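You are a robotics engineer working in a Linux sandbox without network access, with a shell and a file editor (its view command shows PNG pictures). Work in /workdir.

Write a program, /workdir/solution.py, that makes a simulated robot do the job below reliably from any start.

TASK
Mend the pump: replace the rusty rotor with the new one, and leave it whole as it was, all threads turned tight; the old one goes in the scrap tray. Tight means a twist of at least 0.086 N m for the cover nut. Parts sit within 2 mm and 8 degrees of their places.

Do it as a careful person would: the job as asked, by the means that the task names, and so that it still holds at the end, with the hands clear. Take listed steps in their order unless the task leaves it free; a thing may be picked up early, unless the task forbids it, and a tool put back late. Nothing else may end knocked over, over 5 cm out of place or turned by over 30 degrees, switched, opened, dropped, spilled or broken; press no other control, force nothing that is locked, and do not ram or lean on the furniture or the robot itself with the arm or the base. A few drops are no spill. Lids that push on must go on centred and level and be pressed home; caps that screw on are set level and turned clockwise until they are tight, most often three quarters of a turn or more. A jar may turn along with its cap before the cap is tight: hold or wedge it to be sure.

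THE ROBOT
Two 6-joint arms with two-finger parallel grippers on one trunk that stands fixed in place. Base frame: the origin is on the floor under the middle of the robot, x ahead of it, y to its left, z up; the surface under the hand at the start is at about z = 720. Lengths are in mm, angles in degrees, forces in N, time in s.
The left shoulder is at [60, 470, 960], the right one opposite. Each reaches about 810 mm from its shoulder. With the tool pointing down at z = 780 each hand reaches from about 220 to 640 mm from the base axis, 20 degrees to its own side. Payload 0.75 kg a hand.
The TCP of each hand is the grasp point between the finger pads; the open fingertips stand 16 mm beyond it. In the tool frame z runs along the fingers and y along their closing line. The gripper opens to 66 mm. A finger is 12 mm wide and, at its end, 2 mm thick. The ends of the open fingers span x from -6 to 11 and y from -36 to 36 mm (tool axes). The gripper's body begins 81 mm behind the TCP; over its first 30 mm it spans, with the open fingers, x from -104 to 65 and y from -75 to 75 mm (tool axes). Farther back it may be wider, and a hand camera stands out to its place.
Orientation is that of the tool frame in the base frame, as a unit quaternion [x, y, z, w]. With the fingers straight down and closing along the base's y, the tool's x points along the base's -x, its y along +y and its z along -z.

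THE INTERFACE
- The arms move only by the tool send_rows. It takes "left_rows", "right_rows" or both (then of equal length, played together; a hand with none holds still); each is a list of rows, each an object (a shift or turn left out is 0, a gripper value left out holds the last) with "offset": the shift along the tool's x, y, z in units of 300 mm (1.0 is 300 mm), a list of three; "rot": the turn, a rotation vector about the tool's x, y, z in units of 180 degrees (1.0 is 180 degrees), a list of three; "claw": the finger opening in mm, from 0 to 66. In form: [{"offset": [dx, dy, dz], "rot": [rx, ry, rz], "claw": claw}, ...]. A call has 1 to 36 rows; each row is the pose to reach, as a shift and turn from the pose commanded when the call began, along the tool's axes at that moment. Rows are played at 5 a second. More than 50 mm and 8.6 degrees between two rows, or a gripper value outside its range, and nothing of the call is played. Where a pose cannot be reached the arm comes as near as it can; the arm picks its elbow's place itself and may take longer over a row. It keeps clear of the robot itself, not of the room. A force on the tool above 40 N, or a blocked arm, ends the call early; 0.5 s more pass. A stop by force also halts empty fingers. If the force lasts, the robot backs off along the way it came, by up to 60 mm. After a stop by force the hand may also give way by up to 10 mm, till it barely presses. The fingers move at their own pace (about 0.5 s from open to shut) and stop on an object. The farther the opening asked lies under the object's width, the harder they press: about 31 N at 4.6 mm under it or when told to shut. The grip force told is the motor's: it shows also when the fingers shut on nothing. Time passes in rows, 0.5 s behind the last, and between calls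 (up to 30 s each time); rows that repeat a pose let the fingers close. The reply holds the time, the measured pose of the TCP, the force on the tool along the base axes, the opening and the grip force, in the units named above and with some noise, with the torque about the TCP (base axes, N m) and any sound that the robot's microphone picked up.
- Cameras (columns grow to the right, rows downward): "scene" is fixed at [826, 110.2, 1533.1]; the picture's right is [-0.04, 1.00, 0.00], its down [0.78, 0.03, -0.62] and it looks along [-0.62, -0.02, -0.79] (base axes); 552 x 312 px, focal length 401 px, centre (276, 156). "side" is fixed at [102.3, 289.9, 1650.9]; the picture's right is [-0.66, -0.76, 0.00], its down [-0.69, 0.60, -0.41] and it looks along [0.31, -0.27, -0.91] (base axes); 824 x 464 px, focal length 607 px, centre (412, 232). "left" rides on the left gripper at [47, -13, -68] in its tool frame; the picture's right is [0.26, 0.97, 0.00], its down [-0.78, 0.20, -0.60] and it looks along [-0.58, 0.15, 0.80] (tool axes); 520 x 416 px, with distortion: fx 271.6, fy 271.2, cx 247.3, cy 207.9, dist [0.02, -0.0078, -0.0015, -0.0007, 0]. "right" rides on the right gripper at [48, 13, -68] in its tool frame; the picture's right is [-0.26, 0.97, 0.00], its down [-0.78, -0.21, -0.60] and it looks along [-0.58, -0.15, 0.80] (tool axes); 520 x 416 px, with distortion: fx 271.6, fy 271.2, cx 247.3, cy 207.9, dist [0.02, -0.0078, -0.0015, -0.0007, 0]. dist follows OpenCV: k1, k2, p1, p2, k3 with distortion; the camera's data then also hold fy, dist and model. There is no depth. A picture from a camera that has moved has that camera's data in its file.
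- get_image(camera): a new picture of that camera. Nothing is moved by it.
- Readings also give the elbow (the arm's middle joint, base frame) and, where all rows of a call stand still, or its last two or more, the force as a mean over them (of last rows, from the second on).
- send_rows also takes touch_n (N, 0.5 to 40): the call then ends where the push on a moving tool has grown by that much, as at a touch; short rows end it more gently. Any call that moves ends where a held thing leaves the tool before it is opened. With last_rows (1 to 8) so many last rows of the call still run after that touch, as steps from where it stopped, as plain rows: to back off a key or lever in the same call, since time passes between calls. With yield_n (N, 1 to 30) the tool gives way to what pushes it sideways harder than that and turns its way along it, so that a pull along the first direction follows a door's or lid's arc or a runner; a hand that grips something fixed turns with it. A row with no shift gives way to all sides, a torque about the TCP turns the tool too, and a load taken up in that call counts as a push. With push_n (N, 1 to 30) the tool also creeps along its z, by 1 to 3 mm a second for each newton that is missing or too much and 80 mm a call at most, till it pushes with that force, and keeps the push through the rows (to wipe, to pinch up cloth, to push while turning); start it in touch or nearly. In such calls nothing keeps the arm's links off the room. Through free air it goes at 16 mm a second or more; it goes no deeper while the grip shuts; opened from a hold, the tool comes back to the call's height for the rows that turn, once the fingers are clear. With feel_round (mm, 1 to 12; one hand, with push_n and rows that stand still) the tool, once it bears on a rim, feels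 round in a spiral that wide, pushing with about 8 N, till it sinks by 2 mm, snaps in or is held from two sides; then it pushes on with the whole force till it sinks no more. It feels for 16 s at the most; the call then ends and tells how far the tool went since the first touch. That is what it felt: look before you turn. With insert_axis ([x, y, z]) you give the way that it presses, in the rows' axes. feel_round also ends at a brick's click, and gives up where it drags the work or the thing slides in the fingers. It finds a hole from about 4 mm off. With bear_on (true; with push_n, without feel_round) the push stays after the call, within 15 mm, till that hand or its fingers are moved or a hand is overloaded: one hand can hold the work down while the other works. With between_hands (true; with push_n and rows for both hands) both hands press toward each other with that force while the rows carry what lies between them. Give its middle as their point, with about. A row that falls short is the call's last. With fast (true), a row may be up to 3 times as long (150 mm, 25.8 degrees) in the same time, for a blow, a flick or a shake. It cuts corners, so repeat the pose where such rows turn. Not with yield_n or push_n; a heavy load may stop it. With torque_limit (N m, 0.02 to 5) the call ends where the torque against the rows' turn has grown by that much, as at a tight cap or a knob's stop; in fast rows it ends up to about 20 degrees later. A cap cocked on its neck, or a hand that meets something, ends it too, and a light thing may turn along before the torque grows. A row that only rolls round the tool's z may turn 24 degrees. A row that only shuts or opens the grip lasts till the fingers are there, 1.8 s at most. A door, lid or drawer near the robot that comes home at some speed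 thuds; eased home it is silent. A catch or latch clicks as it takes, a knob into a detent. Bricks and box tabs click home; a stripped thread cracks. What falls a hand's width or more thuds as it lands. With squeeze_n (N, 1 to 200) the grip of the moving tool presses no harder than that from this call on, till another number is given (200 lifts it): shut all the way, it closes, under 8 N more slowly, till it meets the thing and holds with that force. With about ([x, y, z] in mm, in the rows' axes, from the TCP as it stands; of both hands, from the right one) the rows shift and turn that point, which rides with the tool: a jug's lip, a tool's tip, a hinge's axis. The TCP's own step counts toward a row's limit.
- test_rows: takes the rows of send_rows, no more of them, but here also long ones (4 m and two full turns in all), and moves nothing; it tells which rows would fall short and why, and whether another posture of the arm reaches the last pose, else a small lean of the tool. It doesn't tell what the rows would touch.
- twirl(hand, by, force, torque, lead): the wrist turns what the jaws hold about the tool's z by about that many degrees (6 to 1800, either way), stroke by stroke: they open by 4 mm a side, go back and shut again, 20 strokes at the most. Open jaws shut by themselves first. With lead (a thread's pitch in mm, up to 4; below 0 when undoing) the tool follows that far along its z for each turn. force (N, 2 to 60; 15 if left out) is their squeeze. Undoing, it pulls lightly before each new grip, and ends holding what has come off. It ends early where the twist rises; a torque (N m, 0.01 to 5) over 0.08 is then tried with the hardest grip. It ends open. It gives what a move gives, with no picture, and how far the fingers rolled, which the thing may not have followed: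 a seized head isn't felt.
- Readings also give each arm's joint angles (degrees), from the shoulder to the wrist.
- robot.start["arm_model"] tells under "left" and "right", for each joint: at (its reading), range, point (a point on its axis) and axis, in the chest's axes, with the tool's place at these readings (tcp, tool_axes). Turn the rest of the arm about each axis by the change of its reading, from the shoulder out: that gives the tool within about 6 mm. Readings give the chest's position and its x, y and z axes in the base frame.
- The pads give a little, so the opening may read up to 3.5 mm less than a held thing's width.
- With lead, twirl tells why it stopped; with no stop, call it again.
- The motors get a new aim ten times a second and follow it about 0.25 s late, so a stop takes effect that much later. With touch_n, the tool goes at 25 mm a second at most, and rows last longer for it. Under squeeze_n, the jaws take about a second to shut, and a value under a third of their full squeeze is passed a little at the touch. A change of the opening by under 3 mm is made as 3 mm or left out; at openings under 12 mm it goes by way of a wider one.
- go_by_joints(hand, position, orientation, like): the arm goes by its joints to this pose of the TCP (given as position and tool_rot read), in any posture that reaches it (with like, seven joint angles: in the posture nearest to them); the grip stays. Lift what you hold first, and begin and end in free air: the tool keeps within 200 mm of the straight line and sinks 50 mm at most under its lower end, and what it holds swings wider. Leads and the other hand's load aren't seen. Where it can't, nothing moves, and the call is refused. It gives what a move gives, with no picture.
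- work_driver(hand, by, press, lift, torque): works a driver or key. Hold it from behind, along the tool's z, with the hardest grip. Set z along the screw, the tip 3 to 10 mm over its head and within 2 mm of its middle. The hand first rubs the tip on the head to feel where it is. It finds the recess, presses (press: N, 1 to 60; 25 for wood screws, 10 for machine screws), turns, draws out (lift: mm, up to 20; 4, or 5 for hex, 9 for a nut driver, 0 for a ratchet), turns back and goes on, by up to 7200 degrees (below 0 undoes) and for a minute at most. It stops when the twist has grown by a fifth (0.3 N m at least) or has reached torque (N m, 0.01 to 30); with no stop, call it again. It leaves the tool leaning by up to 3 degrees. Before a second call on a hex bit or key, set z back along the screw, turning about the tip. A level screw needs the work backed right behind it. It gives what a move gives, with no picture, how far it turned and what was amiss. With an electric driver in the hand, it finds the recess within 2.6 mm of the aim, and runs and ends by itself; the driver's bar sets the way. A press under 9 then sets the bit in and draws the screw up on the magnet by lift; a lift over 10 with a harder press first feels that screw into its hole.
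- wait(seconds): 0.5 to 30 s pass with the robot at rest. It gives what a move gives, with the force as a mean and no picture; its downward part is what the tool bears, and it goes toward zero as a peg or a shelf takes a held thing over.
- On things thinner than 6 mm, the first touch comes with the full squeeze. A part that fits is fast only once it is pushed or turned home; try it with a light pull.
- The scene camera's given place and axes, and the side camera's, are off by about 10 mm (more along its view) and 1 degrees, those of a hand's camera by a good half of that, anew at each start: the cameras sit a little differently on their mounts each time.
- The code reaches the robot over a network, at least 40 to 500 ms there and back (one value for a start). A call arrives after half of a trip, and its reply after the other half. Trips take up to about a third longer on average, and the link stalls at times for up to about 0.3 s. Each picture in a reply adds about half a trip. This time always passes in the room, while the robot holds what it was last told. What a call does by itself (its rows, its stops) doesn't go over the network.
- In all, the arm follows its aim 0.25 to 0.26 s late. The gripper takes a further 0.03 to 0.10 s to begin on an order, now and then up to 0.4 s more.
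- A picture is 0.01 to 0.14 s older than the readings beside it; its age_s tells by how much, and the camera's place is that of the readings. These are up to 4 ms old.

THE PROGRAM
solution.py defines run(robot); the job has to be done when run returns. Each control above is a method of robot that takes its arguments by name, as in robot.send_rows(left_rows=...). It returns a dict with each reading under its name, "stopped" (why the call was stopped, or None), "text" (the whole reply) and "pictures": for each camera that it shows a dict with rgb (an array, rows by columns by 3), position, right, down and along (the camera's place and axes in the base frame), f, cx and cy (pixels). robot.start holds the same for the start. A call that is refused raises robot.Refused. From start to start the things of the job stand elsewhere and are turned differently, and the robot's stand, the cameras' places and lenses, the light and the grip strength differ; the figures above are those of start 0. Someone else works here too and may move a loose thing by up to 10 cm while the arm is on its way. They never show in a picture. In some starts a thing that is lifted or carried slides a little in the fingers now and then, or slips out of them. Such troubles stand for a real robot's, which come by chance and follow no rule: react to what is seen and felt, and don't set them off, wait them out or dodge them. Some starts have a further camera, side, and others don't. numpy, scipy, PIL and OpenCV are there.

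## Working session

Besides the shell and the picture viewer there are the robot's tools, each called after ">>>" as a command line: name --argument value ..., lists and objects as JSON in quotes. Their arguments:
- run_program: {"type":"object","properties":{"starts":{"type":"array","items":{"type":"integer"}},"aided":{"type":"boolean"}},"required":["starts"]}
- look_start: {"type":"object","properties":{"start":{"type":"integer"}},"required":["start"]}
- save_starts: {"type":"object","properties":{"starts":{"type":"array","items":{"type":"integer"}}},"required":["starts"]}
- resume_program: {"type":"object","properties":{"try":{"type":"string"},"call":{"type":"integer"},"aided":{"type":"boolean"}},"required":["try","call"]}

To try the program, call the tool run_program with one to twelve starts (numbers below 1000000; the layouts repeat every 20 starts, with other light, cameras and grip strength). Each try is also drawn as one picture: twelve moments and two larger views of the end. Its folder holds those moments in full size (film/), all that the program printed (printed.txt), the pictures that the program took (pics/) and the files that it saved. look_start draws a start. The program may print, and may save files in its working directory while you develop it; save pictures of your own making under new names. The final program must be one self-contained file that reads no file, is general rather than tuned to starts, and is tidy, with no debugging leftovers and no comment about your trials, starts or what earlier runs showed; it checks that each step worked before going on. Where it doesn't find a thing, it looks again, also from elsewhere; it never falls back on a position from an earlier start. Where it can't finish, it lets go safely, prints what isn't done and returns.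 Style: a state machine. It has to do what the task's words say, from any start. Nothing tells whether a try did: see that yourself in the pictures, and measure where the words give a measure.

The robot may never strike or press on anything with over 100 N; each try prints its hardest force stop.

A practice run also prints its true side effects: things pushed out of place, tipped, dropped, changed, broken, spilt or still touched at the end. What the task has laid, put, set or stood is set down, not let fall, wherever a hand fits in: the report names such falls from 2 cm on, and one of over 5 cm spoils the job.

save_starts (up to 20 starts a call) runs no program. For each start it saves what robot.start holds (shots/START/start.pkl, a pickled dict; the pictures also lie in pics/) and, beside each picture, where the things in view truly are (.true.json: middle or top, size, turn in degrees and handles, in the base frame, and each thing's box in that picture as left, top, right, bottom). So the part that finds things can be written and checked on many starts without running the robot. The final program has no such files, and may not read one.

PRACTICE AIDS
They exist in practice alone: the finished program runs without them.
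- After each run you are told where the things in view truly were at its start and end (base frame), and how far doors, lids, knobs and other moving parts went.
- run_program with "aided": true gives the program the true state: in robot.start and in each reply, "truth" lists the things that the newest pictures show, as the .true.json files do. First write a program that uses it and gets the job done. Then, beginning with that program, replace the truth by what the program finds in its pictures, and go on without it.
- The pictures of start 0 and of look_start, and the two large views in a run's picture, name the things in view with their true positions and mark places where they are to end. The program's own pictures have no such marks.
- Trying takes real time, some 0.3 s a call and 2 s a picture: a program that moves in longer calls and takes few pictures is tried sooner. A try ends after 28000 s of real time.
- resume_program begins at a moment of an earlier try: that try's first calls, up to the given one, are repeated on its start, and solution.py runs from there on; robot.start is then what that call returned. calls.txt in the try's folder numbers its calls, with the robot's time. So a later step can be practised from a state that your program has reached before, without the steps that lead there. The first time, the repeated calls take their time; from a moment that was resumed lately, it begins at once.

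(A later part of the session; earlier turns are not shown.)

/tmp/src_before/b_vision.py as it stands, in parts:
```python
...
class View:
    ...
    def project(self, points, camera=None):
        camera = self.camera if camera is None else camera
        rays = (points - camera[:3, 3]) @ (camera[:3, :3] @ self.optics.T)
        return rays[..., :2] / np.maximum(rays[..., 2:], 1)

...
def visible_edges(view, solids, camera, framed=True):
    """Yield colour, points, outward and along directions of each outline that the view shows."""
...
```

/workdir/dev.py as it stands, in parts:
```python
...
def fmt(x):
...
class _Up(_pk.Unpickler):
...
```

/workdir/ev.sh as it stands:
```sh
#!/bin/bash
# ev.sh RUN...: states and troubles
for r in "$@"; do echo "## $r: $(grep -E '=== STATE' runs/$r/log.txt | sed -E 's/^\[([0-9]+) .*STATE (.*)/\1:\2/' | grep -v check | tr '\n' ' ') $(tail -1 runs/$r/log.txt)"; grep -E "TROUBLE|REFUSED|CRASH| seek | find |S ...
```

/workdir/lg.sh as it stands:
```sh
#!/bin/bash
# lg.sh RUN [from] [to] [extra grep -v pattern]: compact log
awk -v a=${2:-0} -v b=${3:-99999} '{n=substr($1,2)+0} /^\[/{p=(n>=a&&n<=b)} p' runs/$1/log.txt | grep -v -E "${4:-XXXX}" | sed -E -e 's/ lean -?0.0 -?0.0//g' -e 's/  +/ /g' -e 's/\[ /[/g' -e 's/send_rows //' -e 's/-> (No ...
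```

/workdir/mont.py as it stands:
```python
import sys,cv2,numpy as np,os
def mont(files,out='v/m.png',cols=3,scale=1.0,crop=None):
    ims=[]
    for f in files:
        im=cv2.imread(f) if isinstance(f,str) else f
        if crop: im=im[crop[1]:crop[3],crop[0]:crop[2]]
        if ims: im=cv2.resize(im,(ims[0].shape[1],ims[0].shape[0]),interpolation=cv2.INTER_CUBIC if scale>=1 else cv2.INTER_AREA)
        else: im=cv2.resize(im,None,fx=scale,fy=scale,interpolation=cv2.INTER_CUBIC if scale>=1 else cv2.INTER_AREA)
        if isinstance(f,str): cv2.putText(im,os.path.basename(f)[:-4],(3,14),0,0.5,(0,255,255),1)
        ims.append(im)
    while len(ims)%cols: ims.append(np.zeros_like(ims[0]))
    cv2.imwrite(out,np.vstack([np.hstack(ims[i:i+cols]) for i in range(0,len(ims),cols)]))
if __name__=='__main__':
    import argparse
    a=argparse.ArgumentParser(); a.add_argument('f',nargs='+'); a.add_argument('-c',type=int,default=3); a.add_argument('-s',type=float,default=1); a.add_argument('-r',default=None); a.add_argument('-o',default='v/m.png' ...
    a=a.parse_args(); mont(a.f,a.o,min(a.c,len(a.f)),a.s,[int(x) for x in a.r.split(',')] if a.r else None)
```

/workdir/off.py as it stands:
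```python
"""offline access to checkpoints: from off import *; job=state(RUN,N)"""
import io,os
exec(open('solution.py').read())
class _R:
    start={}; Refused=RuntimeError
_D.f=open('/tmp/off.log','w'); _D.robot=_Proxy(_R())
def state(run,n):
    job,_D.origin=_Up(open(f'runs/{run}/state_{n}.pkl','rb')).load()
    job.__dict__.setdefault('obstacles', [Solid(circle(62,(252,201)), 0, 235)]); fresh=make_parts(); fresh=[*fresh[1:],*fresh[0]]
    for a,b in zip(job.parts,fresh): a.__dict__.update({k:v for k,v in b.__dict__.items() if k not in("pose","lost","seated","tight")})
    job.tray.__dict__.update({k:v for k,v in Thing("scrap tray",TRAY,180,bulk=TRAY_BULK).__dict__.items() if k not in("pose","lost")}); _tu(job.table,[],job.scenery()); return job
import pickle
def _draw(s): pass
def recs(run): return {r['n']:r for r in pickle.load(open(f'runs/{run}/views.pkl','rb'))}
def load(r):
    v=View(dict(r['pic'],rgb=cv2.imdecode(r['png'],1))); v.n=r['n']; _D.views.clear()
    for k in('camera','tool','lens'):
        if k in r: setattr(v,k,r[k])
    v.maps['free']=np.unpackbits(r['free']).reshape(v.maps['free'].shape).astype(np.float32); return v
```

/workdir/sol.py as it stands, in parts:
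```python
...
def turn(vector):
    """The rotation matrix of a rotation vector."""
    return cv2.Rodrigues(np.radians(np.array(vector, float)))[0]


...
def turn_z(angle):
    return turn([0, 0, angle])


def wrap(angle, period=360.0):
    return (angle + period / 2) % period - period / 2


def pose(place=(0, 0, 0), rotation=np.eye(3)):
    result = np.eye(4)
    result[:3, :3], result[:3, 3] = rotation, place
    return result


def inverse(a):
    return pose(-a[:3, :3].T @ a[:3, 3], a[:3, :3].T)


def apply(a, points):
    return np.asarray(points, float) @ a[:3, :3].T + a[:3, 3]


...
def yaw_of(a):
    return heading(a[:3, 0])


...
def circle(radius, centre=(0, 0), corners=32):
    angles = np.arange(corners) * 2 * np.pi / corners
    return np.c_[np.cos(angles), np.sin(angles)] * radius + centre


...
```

```bash
cd /workdir && W=175 ./lg.sh 052_start174 347 359 'correct|sight cover|merit|props|is_gone|sight_loose|  \. .*w 4[01]' | tail -36; python show.py 052_start174 349 351 353 356 >/dev/null
```

```text
[347 572s] posefit [view347] 583 0.76 <-88.3 -131.4 -0.5 yaw -4 lean 0.6 1.5> cover [-2.3 -0.59 -16.53 -1.5 0.51 -9.21]
[347 572s] posefit [view341 view343 view345 view347] 208 0.57 <-88.5 -131.8 -0.5 yaw -4 lean 0.6 1.4> [-0.19 -0.36 -0.01 0.02 -0.01 0.01]
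[347 572s] find cover [view341 view343 view345 view347] 25 -> True
[347 572s] seek cover [view333 view335 view337 view339] -> [view341 view343 view345 view347]
[347 572s] note_seated cover -> None
[347 572s] check -> scrap_old_rotor
[347 572s] FLIP 1
[347 572s] route Room [right left] cover [[<-113.3 -15.0 66.2 yaw -90 lean -70.0 -0.0 v> 2.62] [<-113.3 48.0 66.2 yaw -90 lean -70.0 -0.0 v> 4.06] [<-113.3 -78.0 66.2 yaw -90 
[347 572s] arrange cover [[<-113.3 -15.0 66.2 yaw -90 lean -70.0 -0.0 v> 2.62] [<-113.3 48.0 66.2 yaw -90 lean -70.0 -0.0 v> 4.06] [<-113.3 -78.0 66.2 yaw -90 lean -70.0 -0.0 
[348 597s] . right [307.3, -113.7, 888.8] F [1.0, 1.9, -1.3] T [-0.01, 0.03, 0.01] w 65.90 0.10
[348 597s] roll right -148.35 at <-60.8 -92.2 169.5 yaw 41 lean -0.3 -0.5 v> press -1.34
[349 602s] . right [282.1, -165.7, 830.9] F [3.6, 2.1, -1.9] T [0.03, 0.1, 0.11] w 65.90 0.00
[349 602s] move right <-85.1 -138.0 114.0 yaw -80 lean 6.1 -39.3 v> 20 None at <-83.6 -137.2 116.3 yaw -80 lean 5.7 -39.3 v> press -1.52
[350 603s] move right <-85.1 -138.0 81.4 yaw -80 lean 6.1 -39.3 v> 20 41.30 at <-85.1 -137.3 81.2 yaw -80 lean 6.0 -39.5 v> press -0.10
[350 603s] travel right <-85.1 -138.0 81.4 yaw -80 lean 6.1 -39.3 v> 41.30 -> None
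[351 603s] fit [view351] 71 0.97 [0.45 0.43 0.89 0.15 -0.06 0.07]
[351 603s] posefit [view351] 77 0.41 <-86.6 -126.9 16.0 yaw -4> cover [-0.07 2.69 -0.02 0. -0. 1.73]
[351 603s] sight cover [view351] [4 4 0.10 0.10 0.10 8] [12 8 5 3 2 2] guesses=[<-86.6 -129.6 16.0 yaw -5> <-86.6 -129.6 16.0 yaw -20> <-86.6 -129.6 16.0 yaw 10> <-86.6 -129.6
[352 606s] move right <-85.0 -135.3 61.3 yaw -79 lean 7.2 -39.1 v> 3 at <-84.3 -134.7 60.6 yaw -78 lean 7.1 -39.2 v> press -0.21
[353 606s] fit [view353] 44 0.73 [-0.12 0.18 0.15 0.03 0. 0.04]
[353 606s] posefit [view353] 50 0.28 <-87.6 -126.1 16.0 yaw -2> cover [-0.98 0.76 -0.01 0. -0. 1.73]
[353 606s] sight cover [view353] [4 4 0.10 0.10 0.10 8] [6 4 2 2] guesses=[<-86.6 -126.9 16.0 yaw -4> <-86.6 -126.9 16.0 yaw -19> <-86.6 -126.9 16.0 yaw 11> <-86.6 -126.9 16.0
[353 606s] posefit [view353] 71 0.40 <-87.3 -127.1 13.4 yaw -3 lean -0.4 -0.3> cover [-0.64 -0.19 -2.59 0.32 -0.38 0.46]
[354 609s] move right <-85.0 -135.3 40.7 yaw -79 lean 7.2 -39.1 v> 3 at <-83.9 -134.8 41.0 yaw -78 lean 6.9 -39.3 v> press 0.03
[355 609s] fit [view355] 33 0.55 [-0.3 0.11 0.12 0.02 -0. 0.06]
[355 609s] posefit [view355] 40 0.22 <-87.3 -125.8 16.0 yaw -4> cover [-0.62 1.06 0. 0.01 -0. -0.18]
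[355 609s] sight cover [view355] [4 4 0.10 0.10 0.10 8] -> False
[355 609s] reach_for right cover <2.2 -8.3 24.7 yaw -75 lean 9.6 -38.4 v> -> None
[356 610s] settle right <-85.0 -135.3 40.7 yaw -79 lean 7.2 -39.1 v> 0.80 1.40 at <-84.3 -134.9 40.7 yaw -78 lean 7.0 -39.2 v> press -0.00
[357 611s] . right [278.4, -165.3, 753.1] F [0.3, -1.2, 1.3] T [0.09, 0.04, 0.01] w 15.00 0.10
[359 613s] fit [view359] 33 0.55 [-0.21 0.12 0.12 0.02 0.02 0.02]
[359 613s] posefit [view359] 38 0.21 <-87.2 -125.9 16.0 yaw -4> cover [-0.61 0.98 -0. 0.01 0. -0.53]
[359 613s] sight cover [view359] [4 4 0.10 0.10 0.10 8] [6 4 2 2] guesses=[<-86.6 -126.9 16.0 yaw -4> <-86.6 -126.9 16.0 yaw -19> <-86.6 -126.9 16.0 yaw 11> <-86.6 -126.9 16.0
[359 613s] grip right cover <2.2 -8.3 24.7 yaw -75 lean 9.6 -38.4 v> TROUBLE the fingers missed the cover
[359 613s] take right cover <2.2 -8.3 24.7 yaw -75 lean 9.6 -38.4 v> TROUBLE the fingers missed the cover
[359 613s] === STATE recover
```

```bash
cd /workdir && W=175 ./lg.sh 052_start176 548 556 'correct|sight cover|merit|props|sight_loose|  \. ' | tail -16;  W=175 ./lg.sh 052_start179 552 557 'correct|sight cover|merit|props|sight_loose|  \. ' | tail -12
```

```text
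[551 1174s] FLIP 2
[551 1174s] route Room [right left] cover [[<-32.3 -150.0 66.2 yaw -90 lean -70.0 -0.0 v> 4.60] [<-86.3 3.0 66.2 yaw -90 lean -70.0 -0.0 v> 4.86] [<-59.3 -204.0 66.2 yaw -90 l
[551 1174s] arrange cover [[<-32.3 -150.0 66.2 yaw -90 lean -70.0 -0.0 v> 4.60] [<-86.3 3.0 66.2 yaw -90 lean -70.0 -0.0 v> 4.86] [<-59.3 -204.0 66.2 yaw -90 lean -70.0 -0.0 v
[552 1179s] roll right -109.82 at <1.5 1.4 167.4 yaw 89 lean -0.1 0.2 v> press -0.67
[553 1182s] move right <-31.5 -199.3 92.9 yaw 30 lean 33.9 18.6 v> 20 None at <-32.2 -200.5 86.3 yaw 30 lean 34.3 19.1 v> press -1.05
[554 1183s] move right <-31.5 -199.3 65.3 yaw 30 lean 33.9 18.6 v> 20 41.30 at <-31.5 -199.5 62.5 yaw 30 lean 34.1 18.8 v> press -0.56
[554 1183s] travel right <-31.5 -199.3 65.3 yaw 30 lean 33.9 18.6 v> 41.30 -> None
[555 1183s] TRUTH pump cover [-97. -166. 12.] y-138.0 t0
[555 1183s] fit [view555] 0 0.00 [0. 0. 0. 0. 0. 0.]
[555 1183s] posefit [view555] 3 0.02 <-39.1 -203.5 -0.1 yaw -61> cover [-0.17 0.09 0. -0. 0. -0.58]
[555 1183s] sight cover [view555] [4 4 0.10 0.10 0.10 8] [12 8 5 3 2 2] guesses=[<-38.9 -203.6 -0.1 yaw -45> <-38.9 -203.6 -0.1 yaw -60> <-38.9 -203.6 -0.1 yaw -30> <-38.9 -20
[555 1183s] posefit [view555] 2 0.01 <-39.4 -203.5 -0.0 yaw -46> cover [-0.51 0.12 0.08 -0. 0.01 -0.44]
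[555 1183s] is_gone cover [view555] -> True
[555 1183s] reach_for right cover <2.2 8.3 24.7 yaw 75 lean 9.6 38.4 v> TROUBLE the cover is no longer where it was
[555 1183s] take right cover <2.2 8.3 24.7 yaw 75 lean 9.6 38.4 v> TROUBLE the cover is no longer where it was
[555 1183s] === STATE recover
[555 1253s] move left <-120.4 12.4 83.0 yaw 90 lean 0.1 40.0 v> 20 None at <-120.5 11.0 86.2 yaw 89 lean -0.2 40.3 v> press -1.70
[556 1254s] move left <-120.4 12.4 65.4 yaw 90 lean 0.1 40.0 v> 20 41.30 at <-120.3 10.4 66.3 yaw 90 lean 0.1 40.1 v> press -0.02
[556 1254s] travel left <-120.4 12.4 65.4 yaw 90 lean 0.1 40.0 v> 41.30 -> None
[557 1254s] TRUTH pump cover [-154. -83. 12.] y90.0 t0
[557 1254s] fit [view557] 15 0.25 [-0.17 -0.04 -0.04 0. 0.01 -0.03]
[557 1254s] posefit [view557] 32 0.17 <-119.7 2.1 0.1 yaw -179> cover [0.74 -1.7 -0. -0. -0. 0.62]
[557 1254s] sight cover [view557] [4 4 0.10 0.10 0.10 8] [12 8 5 3 2 2] guesses=[<-120.4 3.8 0.1 yaw 180> <-120.4 3.8 0.1 yaw 165> <-120.4 3.8 0.1 yaw -165> <-120.4 3.8 0.1 ya
[557 1254s] posefit [view557] 34 0.18 <-119.9 2.3 -0.5 yaw -180 lean -0.0 -0.1> cover [0.5 -1.53 -0.59 0.04 -0.01 0.44]
[557 1254s] is_gone cover [view557] -> True
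[557 1254s] reach_for left cover <-0.0 -8.6 24.7 yaw -90 lean -0.0 -40.0 v> TROUBLE the cover is no longer where it was
[557 1254s] take left cover <-0.0 -8.6 24.7 yaw -90 lean -0.0 -40.0 v> TROUBLE the cover is no longer where it was
[557 1254s] === STATE recover
```

```bash
cd /workdir && W=175 ./lg.sh 052_start176 574 644 'correct|sight cover|merit|props|sight_loose|  \. |  fit' | grep -E "route|is_gone|posefit \[view5(7[5-9])\]|push|TRUTH.*cover|STATE" | sed -E 's/\[\[.*//' | head -24; cat > t65.py <<'E'
from off import *
import glob,re,sys
for run in sys.argv[1:]:
    ns=sorted(int(re.findall(r'(\d+)\.pkl',f)[0]) for f in glob.glob(f'runs/{run}/state_*.pkl'))
    last=None
    for n in ns:
        if n<300: continue
        job,_=_Up(open(f'runs/{run}/state_{n}.pkl','rb')).load()
        s=fmt(job.cover.pose)+str(job.cover.lost)
        if s!=last: print(run,n,job.state,s)
        last=s
E
python t65.py 052_start176 052_start175
```

```text
[574 1238s] route Room [right left] cover 
[577 1273s] posefit [view577] 17 0.08 <18.5 -270.2 60.8 yaw -47 lean -0.0 -59.3> cover [-0.86 2.52 0. -0. -0. 0.56]
[577 1273s] posefit [view577] 4 0.02 <19.7 -273.1 61.1 yaw -98 lean 0.6 -59.3> cover [0.37 -0.39 0.28 -0.05 -0.05 1.24]
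[577 1273s] is_gone cover [view577] -> True
[577 1273s] === STATE recover
[579 1276s] === STATE check
[587 1286s] is_gone scrap tray [view581 view583 view585 view587] -> False
[587 1286s] is_gone new rotor [view581 view583 view585 view587] -> False
[587 1286s] is_gone nut [view581 view583 view585 view587] -> False
[587 1286s] is_gone nut [view581 view583 view585 view587] -> False
[595 1326s] route Room [right left] cover 
[595 1326s] === STATE recover
[597 1358s] === STATE check
[605 1368s] is_gone scrap tray [view599 view601 view603 view605] -> False
[605 1368s] is_gone cover [view599 view601 view603 view605] -> True
[605 1368s] is_gone new rotor [view599 view601 view603 view605] -> False
[605 1368s] is_gone nut [view599 view601 view603 view605] -> False
[605 1368s] is_gone nut [view599 view601 view603 view605] -> False
[621 1446s] check -> push_clear
[621 1446s] === STATE push_clear
[621 1446s] push Room [right left] cover -> [right <-96.8 -167.7 52.7 yaw -180 lean 15.0 -0.0 v> <-36.8 -167.7 52.7 yaw -180 lean 15.0 -0.0 v>]
[628 1488s] push_clear -> check
[628 1488s] === STATE check
[636 1497s] is_gone scrap tray [view630 view632 view634 view636] -> FalseTraceback (most recent call last):
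  File "/workdir/t65.py", line 8, in <module>
    job,_=_Up(open(f'runs/{run}/state_{n}.pkl','rb')).load()
          ^^^
NameError: name '_Up' is not defined
```

```bash
cd /workdir && W=170 ./ev.sh 052_start175 | grep -v -E "seek Job" | sed -E 's/\[\[.*//' | cut -c1-300; grep -E "TRUTH.*cover \[" runs/052_start175/log.txt | sed -E 's/TRUTH.*(pump cover[^;]*).*/\1/' | tail -8
```

```text
## 052_start175: 0:survey 57:take_nut_off 165:take_nut_off 267:take_cover_off 327:recover 421:turn_cover_over 421:recover 431:push_clear 431:recover 468:recover 488:recover 506:recover 516:push_clear 516:recover 534:recover 576:push_clear 576:recover  [586 1673s] END real 5180.20 cpu 1817.20
[49 84s] find Job scrap tray  upright=True -> True
[49 84s] find Job new rotor  upright=True -> True
[340 607s] find Job cover  -> True
[351 658s] find Job cover  25 -> False
[359 697s] find Job cover  -> True
[367 736s] find Job cover  25 -> False
[375 776s] find Job cover  -> True
[383 815s] find Job cover  25 -> False
[394 864s] find Job cover  -> True
[405 913s] find Job cover  25 -> False
[413 951s] find Job cover  -> True
[421 990s] find Job cover  25 -> True
[421 990s] route Room [right left] cover 
[431 1032s] push Room [right left] cover TROUBLE no hand can move the cover from where it is
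[441 1045s] find Job cover  -> True
[449 1084s] find Job cover  25 -> False
[457 1124s] find Job cover  -> True
[465 1165s] find Job cover  25 -> True
[468 1200s] reach_for Job right cover <6.1 6.1 24.7 yaw 45 lean 27.0 27.0 v> TROUBLE the cover is no longer where it was
[478 1215s] find Job cover  -> True
[486 1255s] find Job cover  25 -> True
[488 1289s] reach_for Job right cover <8.3 2.2 24.7 yaw 15 lean 38.4 9.6 v> TROUBLE the cover is no longer where it was
[498 1304s] find Job cover  -> True
[506 1345s] find Job cover  25 -> True
[506 1345s] route Room [right left] cover 
[516 1388s] push Room [right left] cover TROUBLE no hand can move the cover from where it is
[526 1400s] find Job cover  -> True
[534 1441s] find Job cover  25 -> True
[534 1441s] route Room [right left] cover 
[544 1484s] find Job cover  -> True
[552 1525s] find Job cover  25 -> False
[560 1563s] find Job cover  -> False
[568 1602s] find Job cover  -> True
[576 1642s] find Job cover  25 -> True
[576 1642s] push Room [right left] cover TROUBLE no hand can move the cover from where it is
[6 15s]      pump cover [ 0.  0. 66.] y-90.0 t0
[284 505s]       pump cover [ -1.   0. 113.] y-89.0 t4
[288 512s]       pump cover [-120.    2.   46.] y-90.0 t0
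[290 515s]        pump cover [-120.    2.   21.] y-90.0 t0
[296 523s]        pump cover [-119.    4.   12.] y-90.0 t0
[300 528s]      pump cover [-120.    4.   12.] y-90.0 t0
[322 569s]      pump cover [-119.    4.   30.] y-89.0 t0
[334 600s]      pump cover [-457.  419. -708.] y123.0 t0
```

```bash
cd /workdir && sed -i 's/^from off import \*/exec(open("off.py").read())/' t65.py && python t65.py 052_start176 052_start175; W=175 ./lg.sh 052_start176 560 574 'correct|sight cover|merit|props|sight_loose|  \. |  fit' | grep -E "posefit.*cover|find" | awk '{ if ($6>0.6 || /find/) print }' | cut -c1-150 | head -30
```

```text
052_start176 304 check <-39.9 -157.7 0.1 yaw -44 lean -0.0 -0.0>False
052_start176 330 recover <115.2 -69.4 94.1 yaw 90 lean 70.6 -0.0 v>True
052_start176 389 turn_cover_over <25.6 -98.9 24.0 yaw 87 lean -0.0 0.0 v>False
052_start176 435 check <-56.7 299.7 -0.1 yaw -135 lean -0.0 0.0>False
052_start176 475 recover <-77.3 112.2 95.8 yaw -90 lean -70.2 0.1 v>True
052_start176 495 turn_cover_over <-81.0 103.8 24.0 yaw -121 lean -0.0 0.0 v>False
052_start176 541 check <-38.9 -203.6 -0.1 yaw -45 lean -0.0 -0.0>False
052_start176 555 recover <-38.9 -203.6 -0.1 yaw -45 lean -0.0 -0.0>True
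052_start176 577 recover <19.3 -272.7 60.8 yaw -99 lean -0.5 -59.3>True
052_start176 595 recover <-10.1 -287.3 37.3 yaw -112 lean -2.0 -61.9>False
052_start176 621 push_clear <-96.8 -167.7 16.0 yaw -41 lean -0.0 0.0>False
052_start176 628 check <-96.8 -167.7 16.0 yaw -41 lean -0.0 0.0>True
052_start175 300 check <-119.9 3.6 -0.1 yaw 0 lean 0.0 0.0>False
052_start175 327 recover <-119.2 -7.8 97.3 yaw -0 lean -0.1 -70.3 v>True
052_start175 421 recover <-245.0 -168.1 50.7 yaw -87 lean -44.0 0.1 v>False
052_start175 468 recover <3.9 -274.7 61.7 yaw 26 lean -0.8 -57.9>True
052_start175 488 recover <-65.3 -278.5 47.0 yaw 63 lean -1.3 -55.0>True
052_start175 506 recover <-58.1 -293.1 35.2 yaw 48 lean -0.5 -61.5>False
052_start175 534 recover <-66.5 -287.3 36.8 yaw 62 lean -0.9 -54.8>False
052_start175 576 recover <-61.4 -287.7 30.6 yaw 95 lean -0.7 -55.9>False
[566 1199s] posefit [view566] 99 0.97 <-96.9 -164.4 -0.0 yaw 131> cover [-0.19 0.03 -0. 0.01 -0.01 -0.18]
[566 1199s] posefit [view566] 101 0.98 <-96.4 -164.1 -0.1 yaw 132 lean -1.3 -0.2> cover [0.46 0.29 -0.14 0.16 -1.32 0.39]
[566 1199s] posefit [view566] 88 0.92 <-96.8 -164.4 8.0 yaw 131 v> cover [-0.1 0.03 -0. 0.01 -0. -0.04]
[566 1199s] posefit [view566] 92 0.94 <-96.6 -164.1 8.1 yaw 132 lean -0.5 -0.6 v> cover [0.26 0.27 0.11 0.55 -0.55 0.46]
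[566 1199s] posefit [view566] 166 1.00 <29.9 -257.3 23.2 yaw 52 lean 0.5 -33.3> cover [0.16 0.88 -0. 0.01 0. 0.99]
[566 1199s] posefit [view566] 167 1.00 <31.1 -233.6 39.0 yaw 50 lean 0.3 -33.2> cover [-0.11 0.86 -0. 0.02 0. 1.08]
[566 1199s] posefit [view566] 165 0.99 <31.1 -233.6 38.9 yaw 50 lean 0.3 -33.4> cover [-0.05 0.01 -0.05 0.24 0.06 -0.16]
[566 1199s] posefit [view566] 166 0.99 <-5.1 -325.0 31.0 yaw -93 lean 1.0 -30.4 v> cover [0.46 -2.25 0. -0.04 -0. -0.5 ]
[566 1199s] posefit [view566] 167 1.00 <-5.1 -325.1 31.1 yaw -93 lean 1.0 -29.8 v> cover [0.07 -0.03 0.02 -0.65 -0.01 0.03]
[566 1199s] posefit [view566] 108 0.65 <49.0 -277.5 26.7 yaw 58 lean 15.9 -28.0> cover [-0.46 -0.05 -0.17 1.47 0.76 -1.43]
[566 1199s] posefit [view566] 122 0.61 <28.5 -302.9 10.0 yaw 59 lean 19.7 -25.7> cover [-0.83 -1.25 0. 0.01 0.01 5.01]
[566 1199s] posefit [view566] 109 0.65 <29.1 -302.7 10.1 yaw 60 lean 19.6 -27.5> cover [0.63 0.13 0.15 2.32 -0.65 1.04]
[566 1199s] posefit [view566] 197 1.00 <29.9 -261.6 29.9 yaw 52 lean 0.5 -33.3 v> cover [0.12 0.96 -0. 0.01 0. 1.03]
[566 1199s] posefit [view566] 195 0.99 <31.0 -237.8 45.7 yaw 50 lean 0.4 -33.2 v> cover [-0.15 1.06 -0. 0.02 0. 1.21]
[566 1199s] posefit [view566] 196 0.99 <31.0 -237.8 45.7 yaw 50 lean 0.3 -33.5 v> cover [-0.03 0.01 -0.02 0.3 -0.04 -0.07]
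[566 1199s] posefit [view566] 197 1.00 <-5.5 -321.2 24.1 yaw -93 lean 1.0 -30.4> cover [0.28 -2.42 0. -0.04 -0. -0.5 ]
[566 1199s] posefit [view566] 120 0.61 <52.3 -280.5 33.7 yaw 59 lean 15.7 -26.2 v> cover [-1.12 -1.93 0. 0.01 0.01 1.5 ]
[566 1199s] posefit [view566] 126 0.64 <50.4 -281.0 33.9 yaw 56 lean 16.0 -27.5 v> cover [-1.85 -0.56 0.16 0.51 1.77 -2.63]
[566 1199s] find cover [view560 view562 view564 view566] -> True
[574 1238s] posefit [view574] 314 0.67 <27.7 -283.4 40.9 yaw -93 lean -0.1 -61.7> cover [1.42 0.1 -0. -0.01 -0. 0.03]
[574 1238s] posefit [view574] 313 0.61 <23.4 -291.8 42.0 yaw -131 lean -0.2 -61.3 v> cover [0.26 0.13 -0. -0. -0. -0.15]
[574 1238s] posefit [view574] 295 0.63 <26.5 -283.9 40.3 yaw 84 lean -0.1 -61.2> cover [0.46 0.29 0. 0.01 0. 0.45]
[574 1238s] posefit [view574] 301 0.64 <27.2 -283.7 40.8 yaw 84 lean 0.1 -60.9> cover [0.67 0.17 0.55 -0.34 0.17 0.09]
[574 1238s] posefit [view574] 308 0.65 <17.4 -290.1 45.2 yaw 57 lean -0.1 -60.8 v> cover [1.11 -3.11 -5.66 0.08 -0.3 0.11]
[574 1238s] posefit [view574] 304 0.63 <27.2 -277.2 54.6 yaw -101 lean -0.8 -56.9> cover [-0.51 0.22 1.93 -2.79 -6.38 3.46]
[574 1238s] posefit [view574] 276 0.61 <19.3 -272.7 60.8 yaw -99 lean -0.5 -59.3> cover [0.11 0. -0. 0. -0. 0.77]
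[574 1238s] posefit [view574] 324 0.67 <20.9 -275.3 57.6 yaw -102 lean -0.5 -56.7> cover [1.55 -2.51 -3.21 -2.6 1.46 -0.91]
[574 1238s] posefit [view574] 231 0.68 <15.7 -298.1 25.5 yaw -76 lean -0.3 -57.9 v> cover [0.02 -1.34 0. 0.05 0. 1.56]
[574 1238s] posefit [view574] 206 0.61 <18.2 -299.7 28.9 yaw -81 lean 0.1 -62.9 v> cover [2.56 -1.69 3.43 5.02 3.35 -1.53]
[574 1238s] posefit [view574] 319 0.63 <26.8 -290.3 44.7 yaw -94 lean -0.1 -61.7 v> cover [0.57 0.23 -0.01 -0.01 0. 0.03]
```

```bash
cd /workdir && cat > t66.py <<'E'
exec(open("off.py").read())
job=state('052_start176',555); R=recs('052_start176'); c=job.cover
def draw(v,P,col):
    im=v.img
    for _,pts,_,_ in visible_edges(v,c.solids,inverse(P)@v.camera):
        for p in v.project(apply(P,pts)): cv2.circle(im,tuple(np.int32(p)),1,col,-1)
def mk(p,yaw,ly):
    Rm=turn([-ly,0,0]); best=min(range(360),key=lambda a:abs(wrap(yaw_of(pose(rotation=Rm@turn_z(a)))-yaw)))
    return pose(p,Rm@turn_z(best))
ims=[]
for n in (560,562,564,566,568,570,572,574):
    v=load(R[n]); v.img=cv2.imdecode(R[n]['png'],1)[...,::-1].copy()
    draw(v,mk([29.9,-257.3,23.2],52,-33.3),(0,0,255)); draw(v,pose([-96.9,-164.4,0],turn_z(131)),(0,255,0)); draw(v,mk([19.3,-272.7,60.8],-99,-59.3),(255,0,0))
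    ims.append(cv2.resize(v.img,None,fx=.75,fy=.75))
cv2.imwrite('v/m.png',np.vstack([np.hstack(ims[:4]),np.hstack(ims[4:])]))
E
python t66.py; cat src/b_vision.py | sed -n 1,260p
```

```text
# ---------------------------------------------------------------- pictures and edge fitting

class View:
    """An undistorted picture with its camera's pose and the colour maps that edges are sought in."""

    def __init__(self, picture):
        self.optics = np.array([[picture["f"], 0, picture["cx"]],
                                [0, picture.get("fy", picture["f"]), picture["cy"]], [0, 0, 1.0]])
        u, _, v = np.linalg.svd(np.array([picture["right"], picture["down"], picture["along"]]).T)
        self.camera = pose(picture["position"], u @ v)
        self.size = np.array(picture["rgb"].shape[1::-1])
        self.joints, self.shows_pump = None, False
        sources = cv2.initUndistortRectifyMap(self.optics, np.array(picture.get("dist", np.zeros(5)), float),
                                              None, self.optics, self.size.tolist(), cv2.CV_32FC1)
        image = cv2.GaussianBlur(picture["rgb"].astype(np.float32), (0, 0), 0.7)
        image = cv2.remap(image, *sources, cv2.INTER_LANCZOS4, borderMode=cv2.BORDER_REPLICATE)
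        high, low = image.max(2), image.min(2)
        grey = (high - low < 0.2 * high) & (low > 80) & (high < 245)
        if grey.sum() > 500:
            image *= 170 / np.median(image[grey], 0)
        red, green, blue = cv2.split(image)
        light = (red + green + blue) / 3
        self.maps = {"light": light, "dark": -light, "any": light, "value": image.max(2),
                     "blue": np.maximum(blue - red, 0), "red": np.maximum(red - green, 0),
                     "brass": np.maximum(green - blue, 0), "free": np.ones_like(light),
                     "rust": np.maximum(np.minimum(red - green, 4 * (green - blue)), 0)}

    def project(self, points, camera=None):
        camera = self.camera if camera is None else camera
        rays = (points - camera[:3, 3]) @ (camera[:3, :3] @ self.optics.T)
        return rays[..., :2] / np.maximum(rays[..., 2:], 1)

    def sample(self, image, pixels):
        """Values of a map, given by name or as an array, at pixels; 0 outside the picture."""
        image = self.maps[image] if isinstance(image, str) else image
        flat = np.clip(pixels, -9, 9000).reshape(-1, 2)
        block = np.zeros((len(flat) // 256 + 1, 256, 2), np.float32)
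        block.reshape(-1, 2)[:len(flat)] = flat
        values = cv2.remap(image, block, None, cv2.INTER_LINEAR).reshape(-1, *image.shape[2:])
        return values[:len(flat)].reshape(pixels.shape[:-1] + image.shape[2:])

    def shows(self, pixels):
        within = np.all((pixels > 3) & (pixels < self.size - 4), axis=-1)
        return within & (self.sample("free", pixels) > 0.99)

    def share(self, colour, least, full):
        """A map from 0 to 1 of how clearly each pixel has a colour."""
        ratio = self.maps[colour] / (self.maps["light"] + 10)
        return np.clip((ratio - least) / (full - least), 0, 1)

    def plainness(self):
        """A map that is 1 where the picture is an even grey, like the table."""
        smooth = cv2.medianBlur(np.clip(self.maps["light"], 0, 255).astype(np.uint8), 7).astype(np.float32)
        slope = cv2.morphologyEx(smooth, cv2.MORPH_GRADIENT, np.ones((5, 5)))
        tint = cv2.blur(self.maps["value"] - self.maps["light"], (3, 3))
        return ((np.maximum(slope, tint) < 0.11 * (smooth + 20)) & (smooth > 75)).astype(np.float32)

    def grain(self, colour, blur):
        """A map of the way that edges run near each pixel, as cosine and sine of twice its angle, and of "free"."""
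        if (colour, blur) not in self.maps:
            x, y = (cv2.Sobel(self.maps[colour], cv2.CV_32F, k, 1 - k) / 8 for k in (1, 0))
            field = (x + 1j * y) ** 2 / (x * x + y * y + 16) * self.maps["free"]
            layers = np.dstack([field.real, field.imag, self.maps["free"]]).astype(np.float32)
            self.maps[colour, blur] = cv2.GaussianBlur(layers, (0, 0), blur)
        return self.maps[colour, blur]

    def beside(self, shapes, margin, camera=None):
        """A map that is 0 on and near convex shapes, each given by its corners, and 1 elsewhere."""
        mask = np.ones_like(self.maps["free"])
        for corners in shapes:
            outline = cv2.convexHull(np.clip(self.project(corners, camera), -9000, 9000).astype(np.int32))
            cv2.fillConvexPoly(mask, outline, 0)
            cv2.polylines(mask, [outline], True, 0, 2 * margin + 1)
        return mask

    def without(self, shapes):
        """A copy in which convex shapes, each given by its corners, count as hidden."""
        view = copy.copy(self)
        view.maps = {name: image for name, image in self.maps.items() if isinstance(name, str)}
        view.maps["free"] = self.maps["free"] * self.beside(shapes, 2)
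        return view

    def find_edges(self, camera, colour, points, outward, along, reach):
        """Seek the edge across the outline at each point: whether found, where, and its normal."""
        pixels = self.project(points, camera)
        tangent = unit(self.project(points + 0.1 * along, camera) - pixels)
        normal = np.c_[tangent[:, 1], -tangent[:, 0]]
        away = self.project(points + 0.1 * outward, camera) - pixels
        normal *= np.where((away * normal).sum(1) < 0, -1, 1)[:, None]
        steps = np.arange(-reach - 1, reach + 1.01, 0.5)
        line = pixels[:, None] + steps[None, :, None] * normal[:, None]
        profile = sum(self.sample(colour, line + k * tangent[:, None]) for k in (-1, 0, 1)) / 3
        drop = (profile[:, :-4] - profile[:, 4:]) * self.shows(line[:, 2:-2])
        drop, steps = np.abs(drop) if colour == "any" else drop, steps[2:-2]
        best = np.argmax(drop * np.exp(-0.5 * (steps / reach) ** 2), 1)
        inner = np.clip(best, 1, len(steps) - 2)
        before, peak, after = (drop[np.arange(len(points)), inner + k] for k in (-1, 0, 1))
        fraction = 0.5 * (before - after) / np.minimum(before - 2 * peak + after, -1e-6)
        offset = steps[inner] + 0.5 * np.clip(fraction, -1, 1)
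        found = (best == inner) & (peak > (6 if colour == "any" else 9)) & (before > 0) & (after > 0)
        return found, pixels + offset[:, None] * normal, normal


class Solid:
    """A prism, or a tapered one, between two counter-clockwise polygons.

    colour names the map in which its edges show; without one it only hides other solids.
    edges tells which of them are used: its "outline", the "rim" of its top, or "all" sharp ones.
    """

    def __init__(self, polygon, low, high, colour=None, edges="outline", step=2.0, upper=None):
        self.colour, self.edges, self.flat = colour, edges, high - low < 0.1
        count = len(polygon)
        foot = np.c_[polygon, np.full(count, float(low))]
        top = np.c_[polygon if upper is None else upper, np.full(count, float(high))]
        self.corners = np.r_[foot, top]
        self.normals = np.r_[unit(np.cross(np.roll(foot, -1, 0) - foot, top - foot)), [-UP, UP]]
        self.offsets = (self.normals * np.r_[foot, foot[:1], top[:1]]).sum(1)
        points, along, faces = [], [], []
        for ring, cap in ((foot, count), (top, count + 1)):
            sides = np.roll(ring, -1, 0) - ring
            run = np.r_[0, np.cumsum(np.linalg.norm(sides, axis=1))]
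            marks = np.arange(step / 2, run[-1], step)
            side = np.searchsorted(run, marks) - 1
            points.append(ring[side] + unit(sides[side]) * (marks - run[side])[:, None])
            along.append(unit(sides[side]))
            faces.append(np.c_[side, np.full(len(side), cap)])
        for share in np.arange(step / 2, high - low, step) / (high - low):
            points.append(foot + share * (top - foot))
            along.append(unit(top - foot))
            faces.append(np.c_[np.arange(count), np.roll(np.arange(count), 1)])
        self.points, self.along, self.faces = map(np.concatenate, (points, along, faces))

    def at(self, place, plain=False):
        """A copy that stands at a pose; a plain one only hides others."""
        moved = copy.copy(self)
        moved.colour = None if plain else self.colour
        moved.corners, moved.points = apply(place, self.corners), apply(place, self.points)
        moved.normals, moved.along = self.normals @ place[:3, :3].T, self.along @ place[:3, :3].T
        moved.offsets = self.offsets + moved.normals @ place[:3, 3]
        return moved

    def outline(self, eye):
        front = (self.normals @ eye > self.offsets)[self.faces]
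        normals = self.normals[self.faces]
        if self.edges == "rim":
            chosen = (self.faces[:, 1] == len(self.normals) - 1) & front[:, 1]
            return self.points[chosen], normals[chosen, 0], self.along[chosen]
        chosen = front[:, 0] != front[:, 1]
        if self.edges == "all":
            chosen |= front.all(1) & ((normals[:, 0] * normals[:, 1]).sum(1) < 0.6)
        return self.points[chosen], unit(normals[chosen].sum(1)), self.along[chosen]

    def contains(self, point):
        return bool(np.all(self.normals @ point < self.offsets))

    def hides(self, points, eye, margin=1.0):
        gap = points @ self.normals.T - self.offsets
        gap[:, :-2] -= np.minimum(margin, gap.max(1) - 0.2)[:, None]
        rate = (eye - points) @ self.normals.T
        crossing = -gap / np.where(np.abs(rate) < 1e-9, 1e-9, rate)
        enter = np.where(rate < 0, crossing, 0).max(1)
        return enter < np.where(rate >= 0, crossing, 1).min(1) - 1e-6


def visible_edges(view, solids, camera, framed=True):
    """Yield colour, points, outward and along directions of each outline that the view shows."""
    eye = camera[:3, 3]
    for solid in solids:
        if solid.colour:
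            points, outward, along = solid.outline(eye)
            seen = view.shows(view.project(points, camera)) if framed else np.ones(len(points), bool)
            for other in solids:
                if other is not solid and not other.flat:
                    seen &= ~other.hides(points, eye)
            if seen.any():
                yield solid.colour, points[seen], outward[seen], along[seen]


class Fit:
    """Fits parameters so that the outlines of solids lie on the edges in pictures.

    Each shot is a view, solids, and a function that gives the camera's pose in the solids' frame
    from the parameters. The result is values with their covariance; hits counts the outline points
    that lie on an edge, and score is their share of the visible ones.
    """

    def __init__(self, shots, prior, covariance, reaches, guess=None):
        self.values = np.array(prior if guess is None else guess, float)
        self.covariance, self.hits, self.score = covariance, 0, 0.0
        belief = np.linalg.inv(covariance)
        for reach in reaches:
            self.matches, self.visible = self._match(shots, reach)
            if not self.matches:
                return
            scale = max(reach / 5, 0.4)
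            for _ in range(3):
                errors = self._errors(self.values)
                slopes = np.array([(self._errors(self.values + step) - errors) * 1e3
                                   for step in np.eye(len(prior)) * 1e-3]).T
                weighted = slopes.T / (9 * (scale ** 2 + errors ** 2))
                self.covariance = np.linalg.inv(weighted @ slopes + belief)
                self.values -= self.covariance @ (weighted @ errors + belief @ (self.values - prior))
        self.hits = int((np.abs(self._errors(self.values)) < 1.0).sum())
        self.score = self.hits / max(self.visible, 60)

    def _match(self, shots, reach):
        matches, expected = [], 0
        for view, solids, camera_of in shots:
            camera, pieces = camera_of(self.values), []
            for colour, points, outward, along in visible_edges(view, solids, camera):
                found, pixels, normal = view.find_edges(camera, colour, points, outward, along, reach)
                expected += len(points)
                if found.any():
                    pieces.append((points[found], pixels[found], normal[found]))
            if pieces:
                matches.append((view, camera_of, *map(np.concatenate, zip(*pieces))))
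        return matches, expected

    def _errors(self, values):
        return np.concatenate([((view.project(points, camera_of(values)) - pixels) * normal).sum(1)
                               for view, camera_of, points, pixels, normal in self.matches])


def spread(*deviations):
    return np.diag(np.square(np.hstack(deviations).astype(float)))


def fit_pose(views, solids, place, doubt, reaches=(6, 4, 2, 2), axes=np.eye(3)):
    """Refine a thing's pose; doubt is how far it may be shifted and turned, along the given axes."""
    def moved(change):
        return nudged(place, np.r_[axes @ change[:3], axes @ change[3:]])

    shots = [(view, solids, lambda change, view=view: inverse(moved(change)) @ view.camera) for view in views]
    fit = Fit(shots, np.zeros(6), spread(doubt), reaches)
    fit.pose = moved(fit.values)
    return fit


def likeness(views, solids, place, shifts, turns=np.eye(3), blur=1.2):
    """How well the views' edges run along a thing's outline, when it is shifted and turned a little from a pose."""
    agreeing, shown = np.zeros(len(shifts)), 1
    for view in views:
        camera = inverse(place) @ view.camera
        outlines = list(visible_edges(view, solids, camera, framed=False))
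        total = sum(len(points) for _, points, _, _ in outlines)
        stride = total // 50 + 1
        for colour, points, _, along in outlines:
            points, along = (v[::stride] @ (turns @ place[:3, :3]).swapaxes(-1, -2) for v in (points, along))
            points = points + place[:3, 3]
            way = (unit(view.project(points + along) - view.project(points)) @ [1j, -1]) ** 2
            grain = view.sample(view.grain(colour, blur), view.project(shifts[:, None] + points))
            agreeing = agreeing + (grain[..., 0] * way.real + grain[..., 1] * way.imag).sum(1) * stride / total
            shown = shown + grain[..., 2].sum(1) * stride / total
    return agreeing / shown


def best_views(views, places):
    """The four views that show some places most fully and closely."""
    shares = [(view.shows(view.project(places)).mean(), view) for view in views]
```

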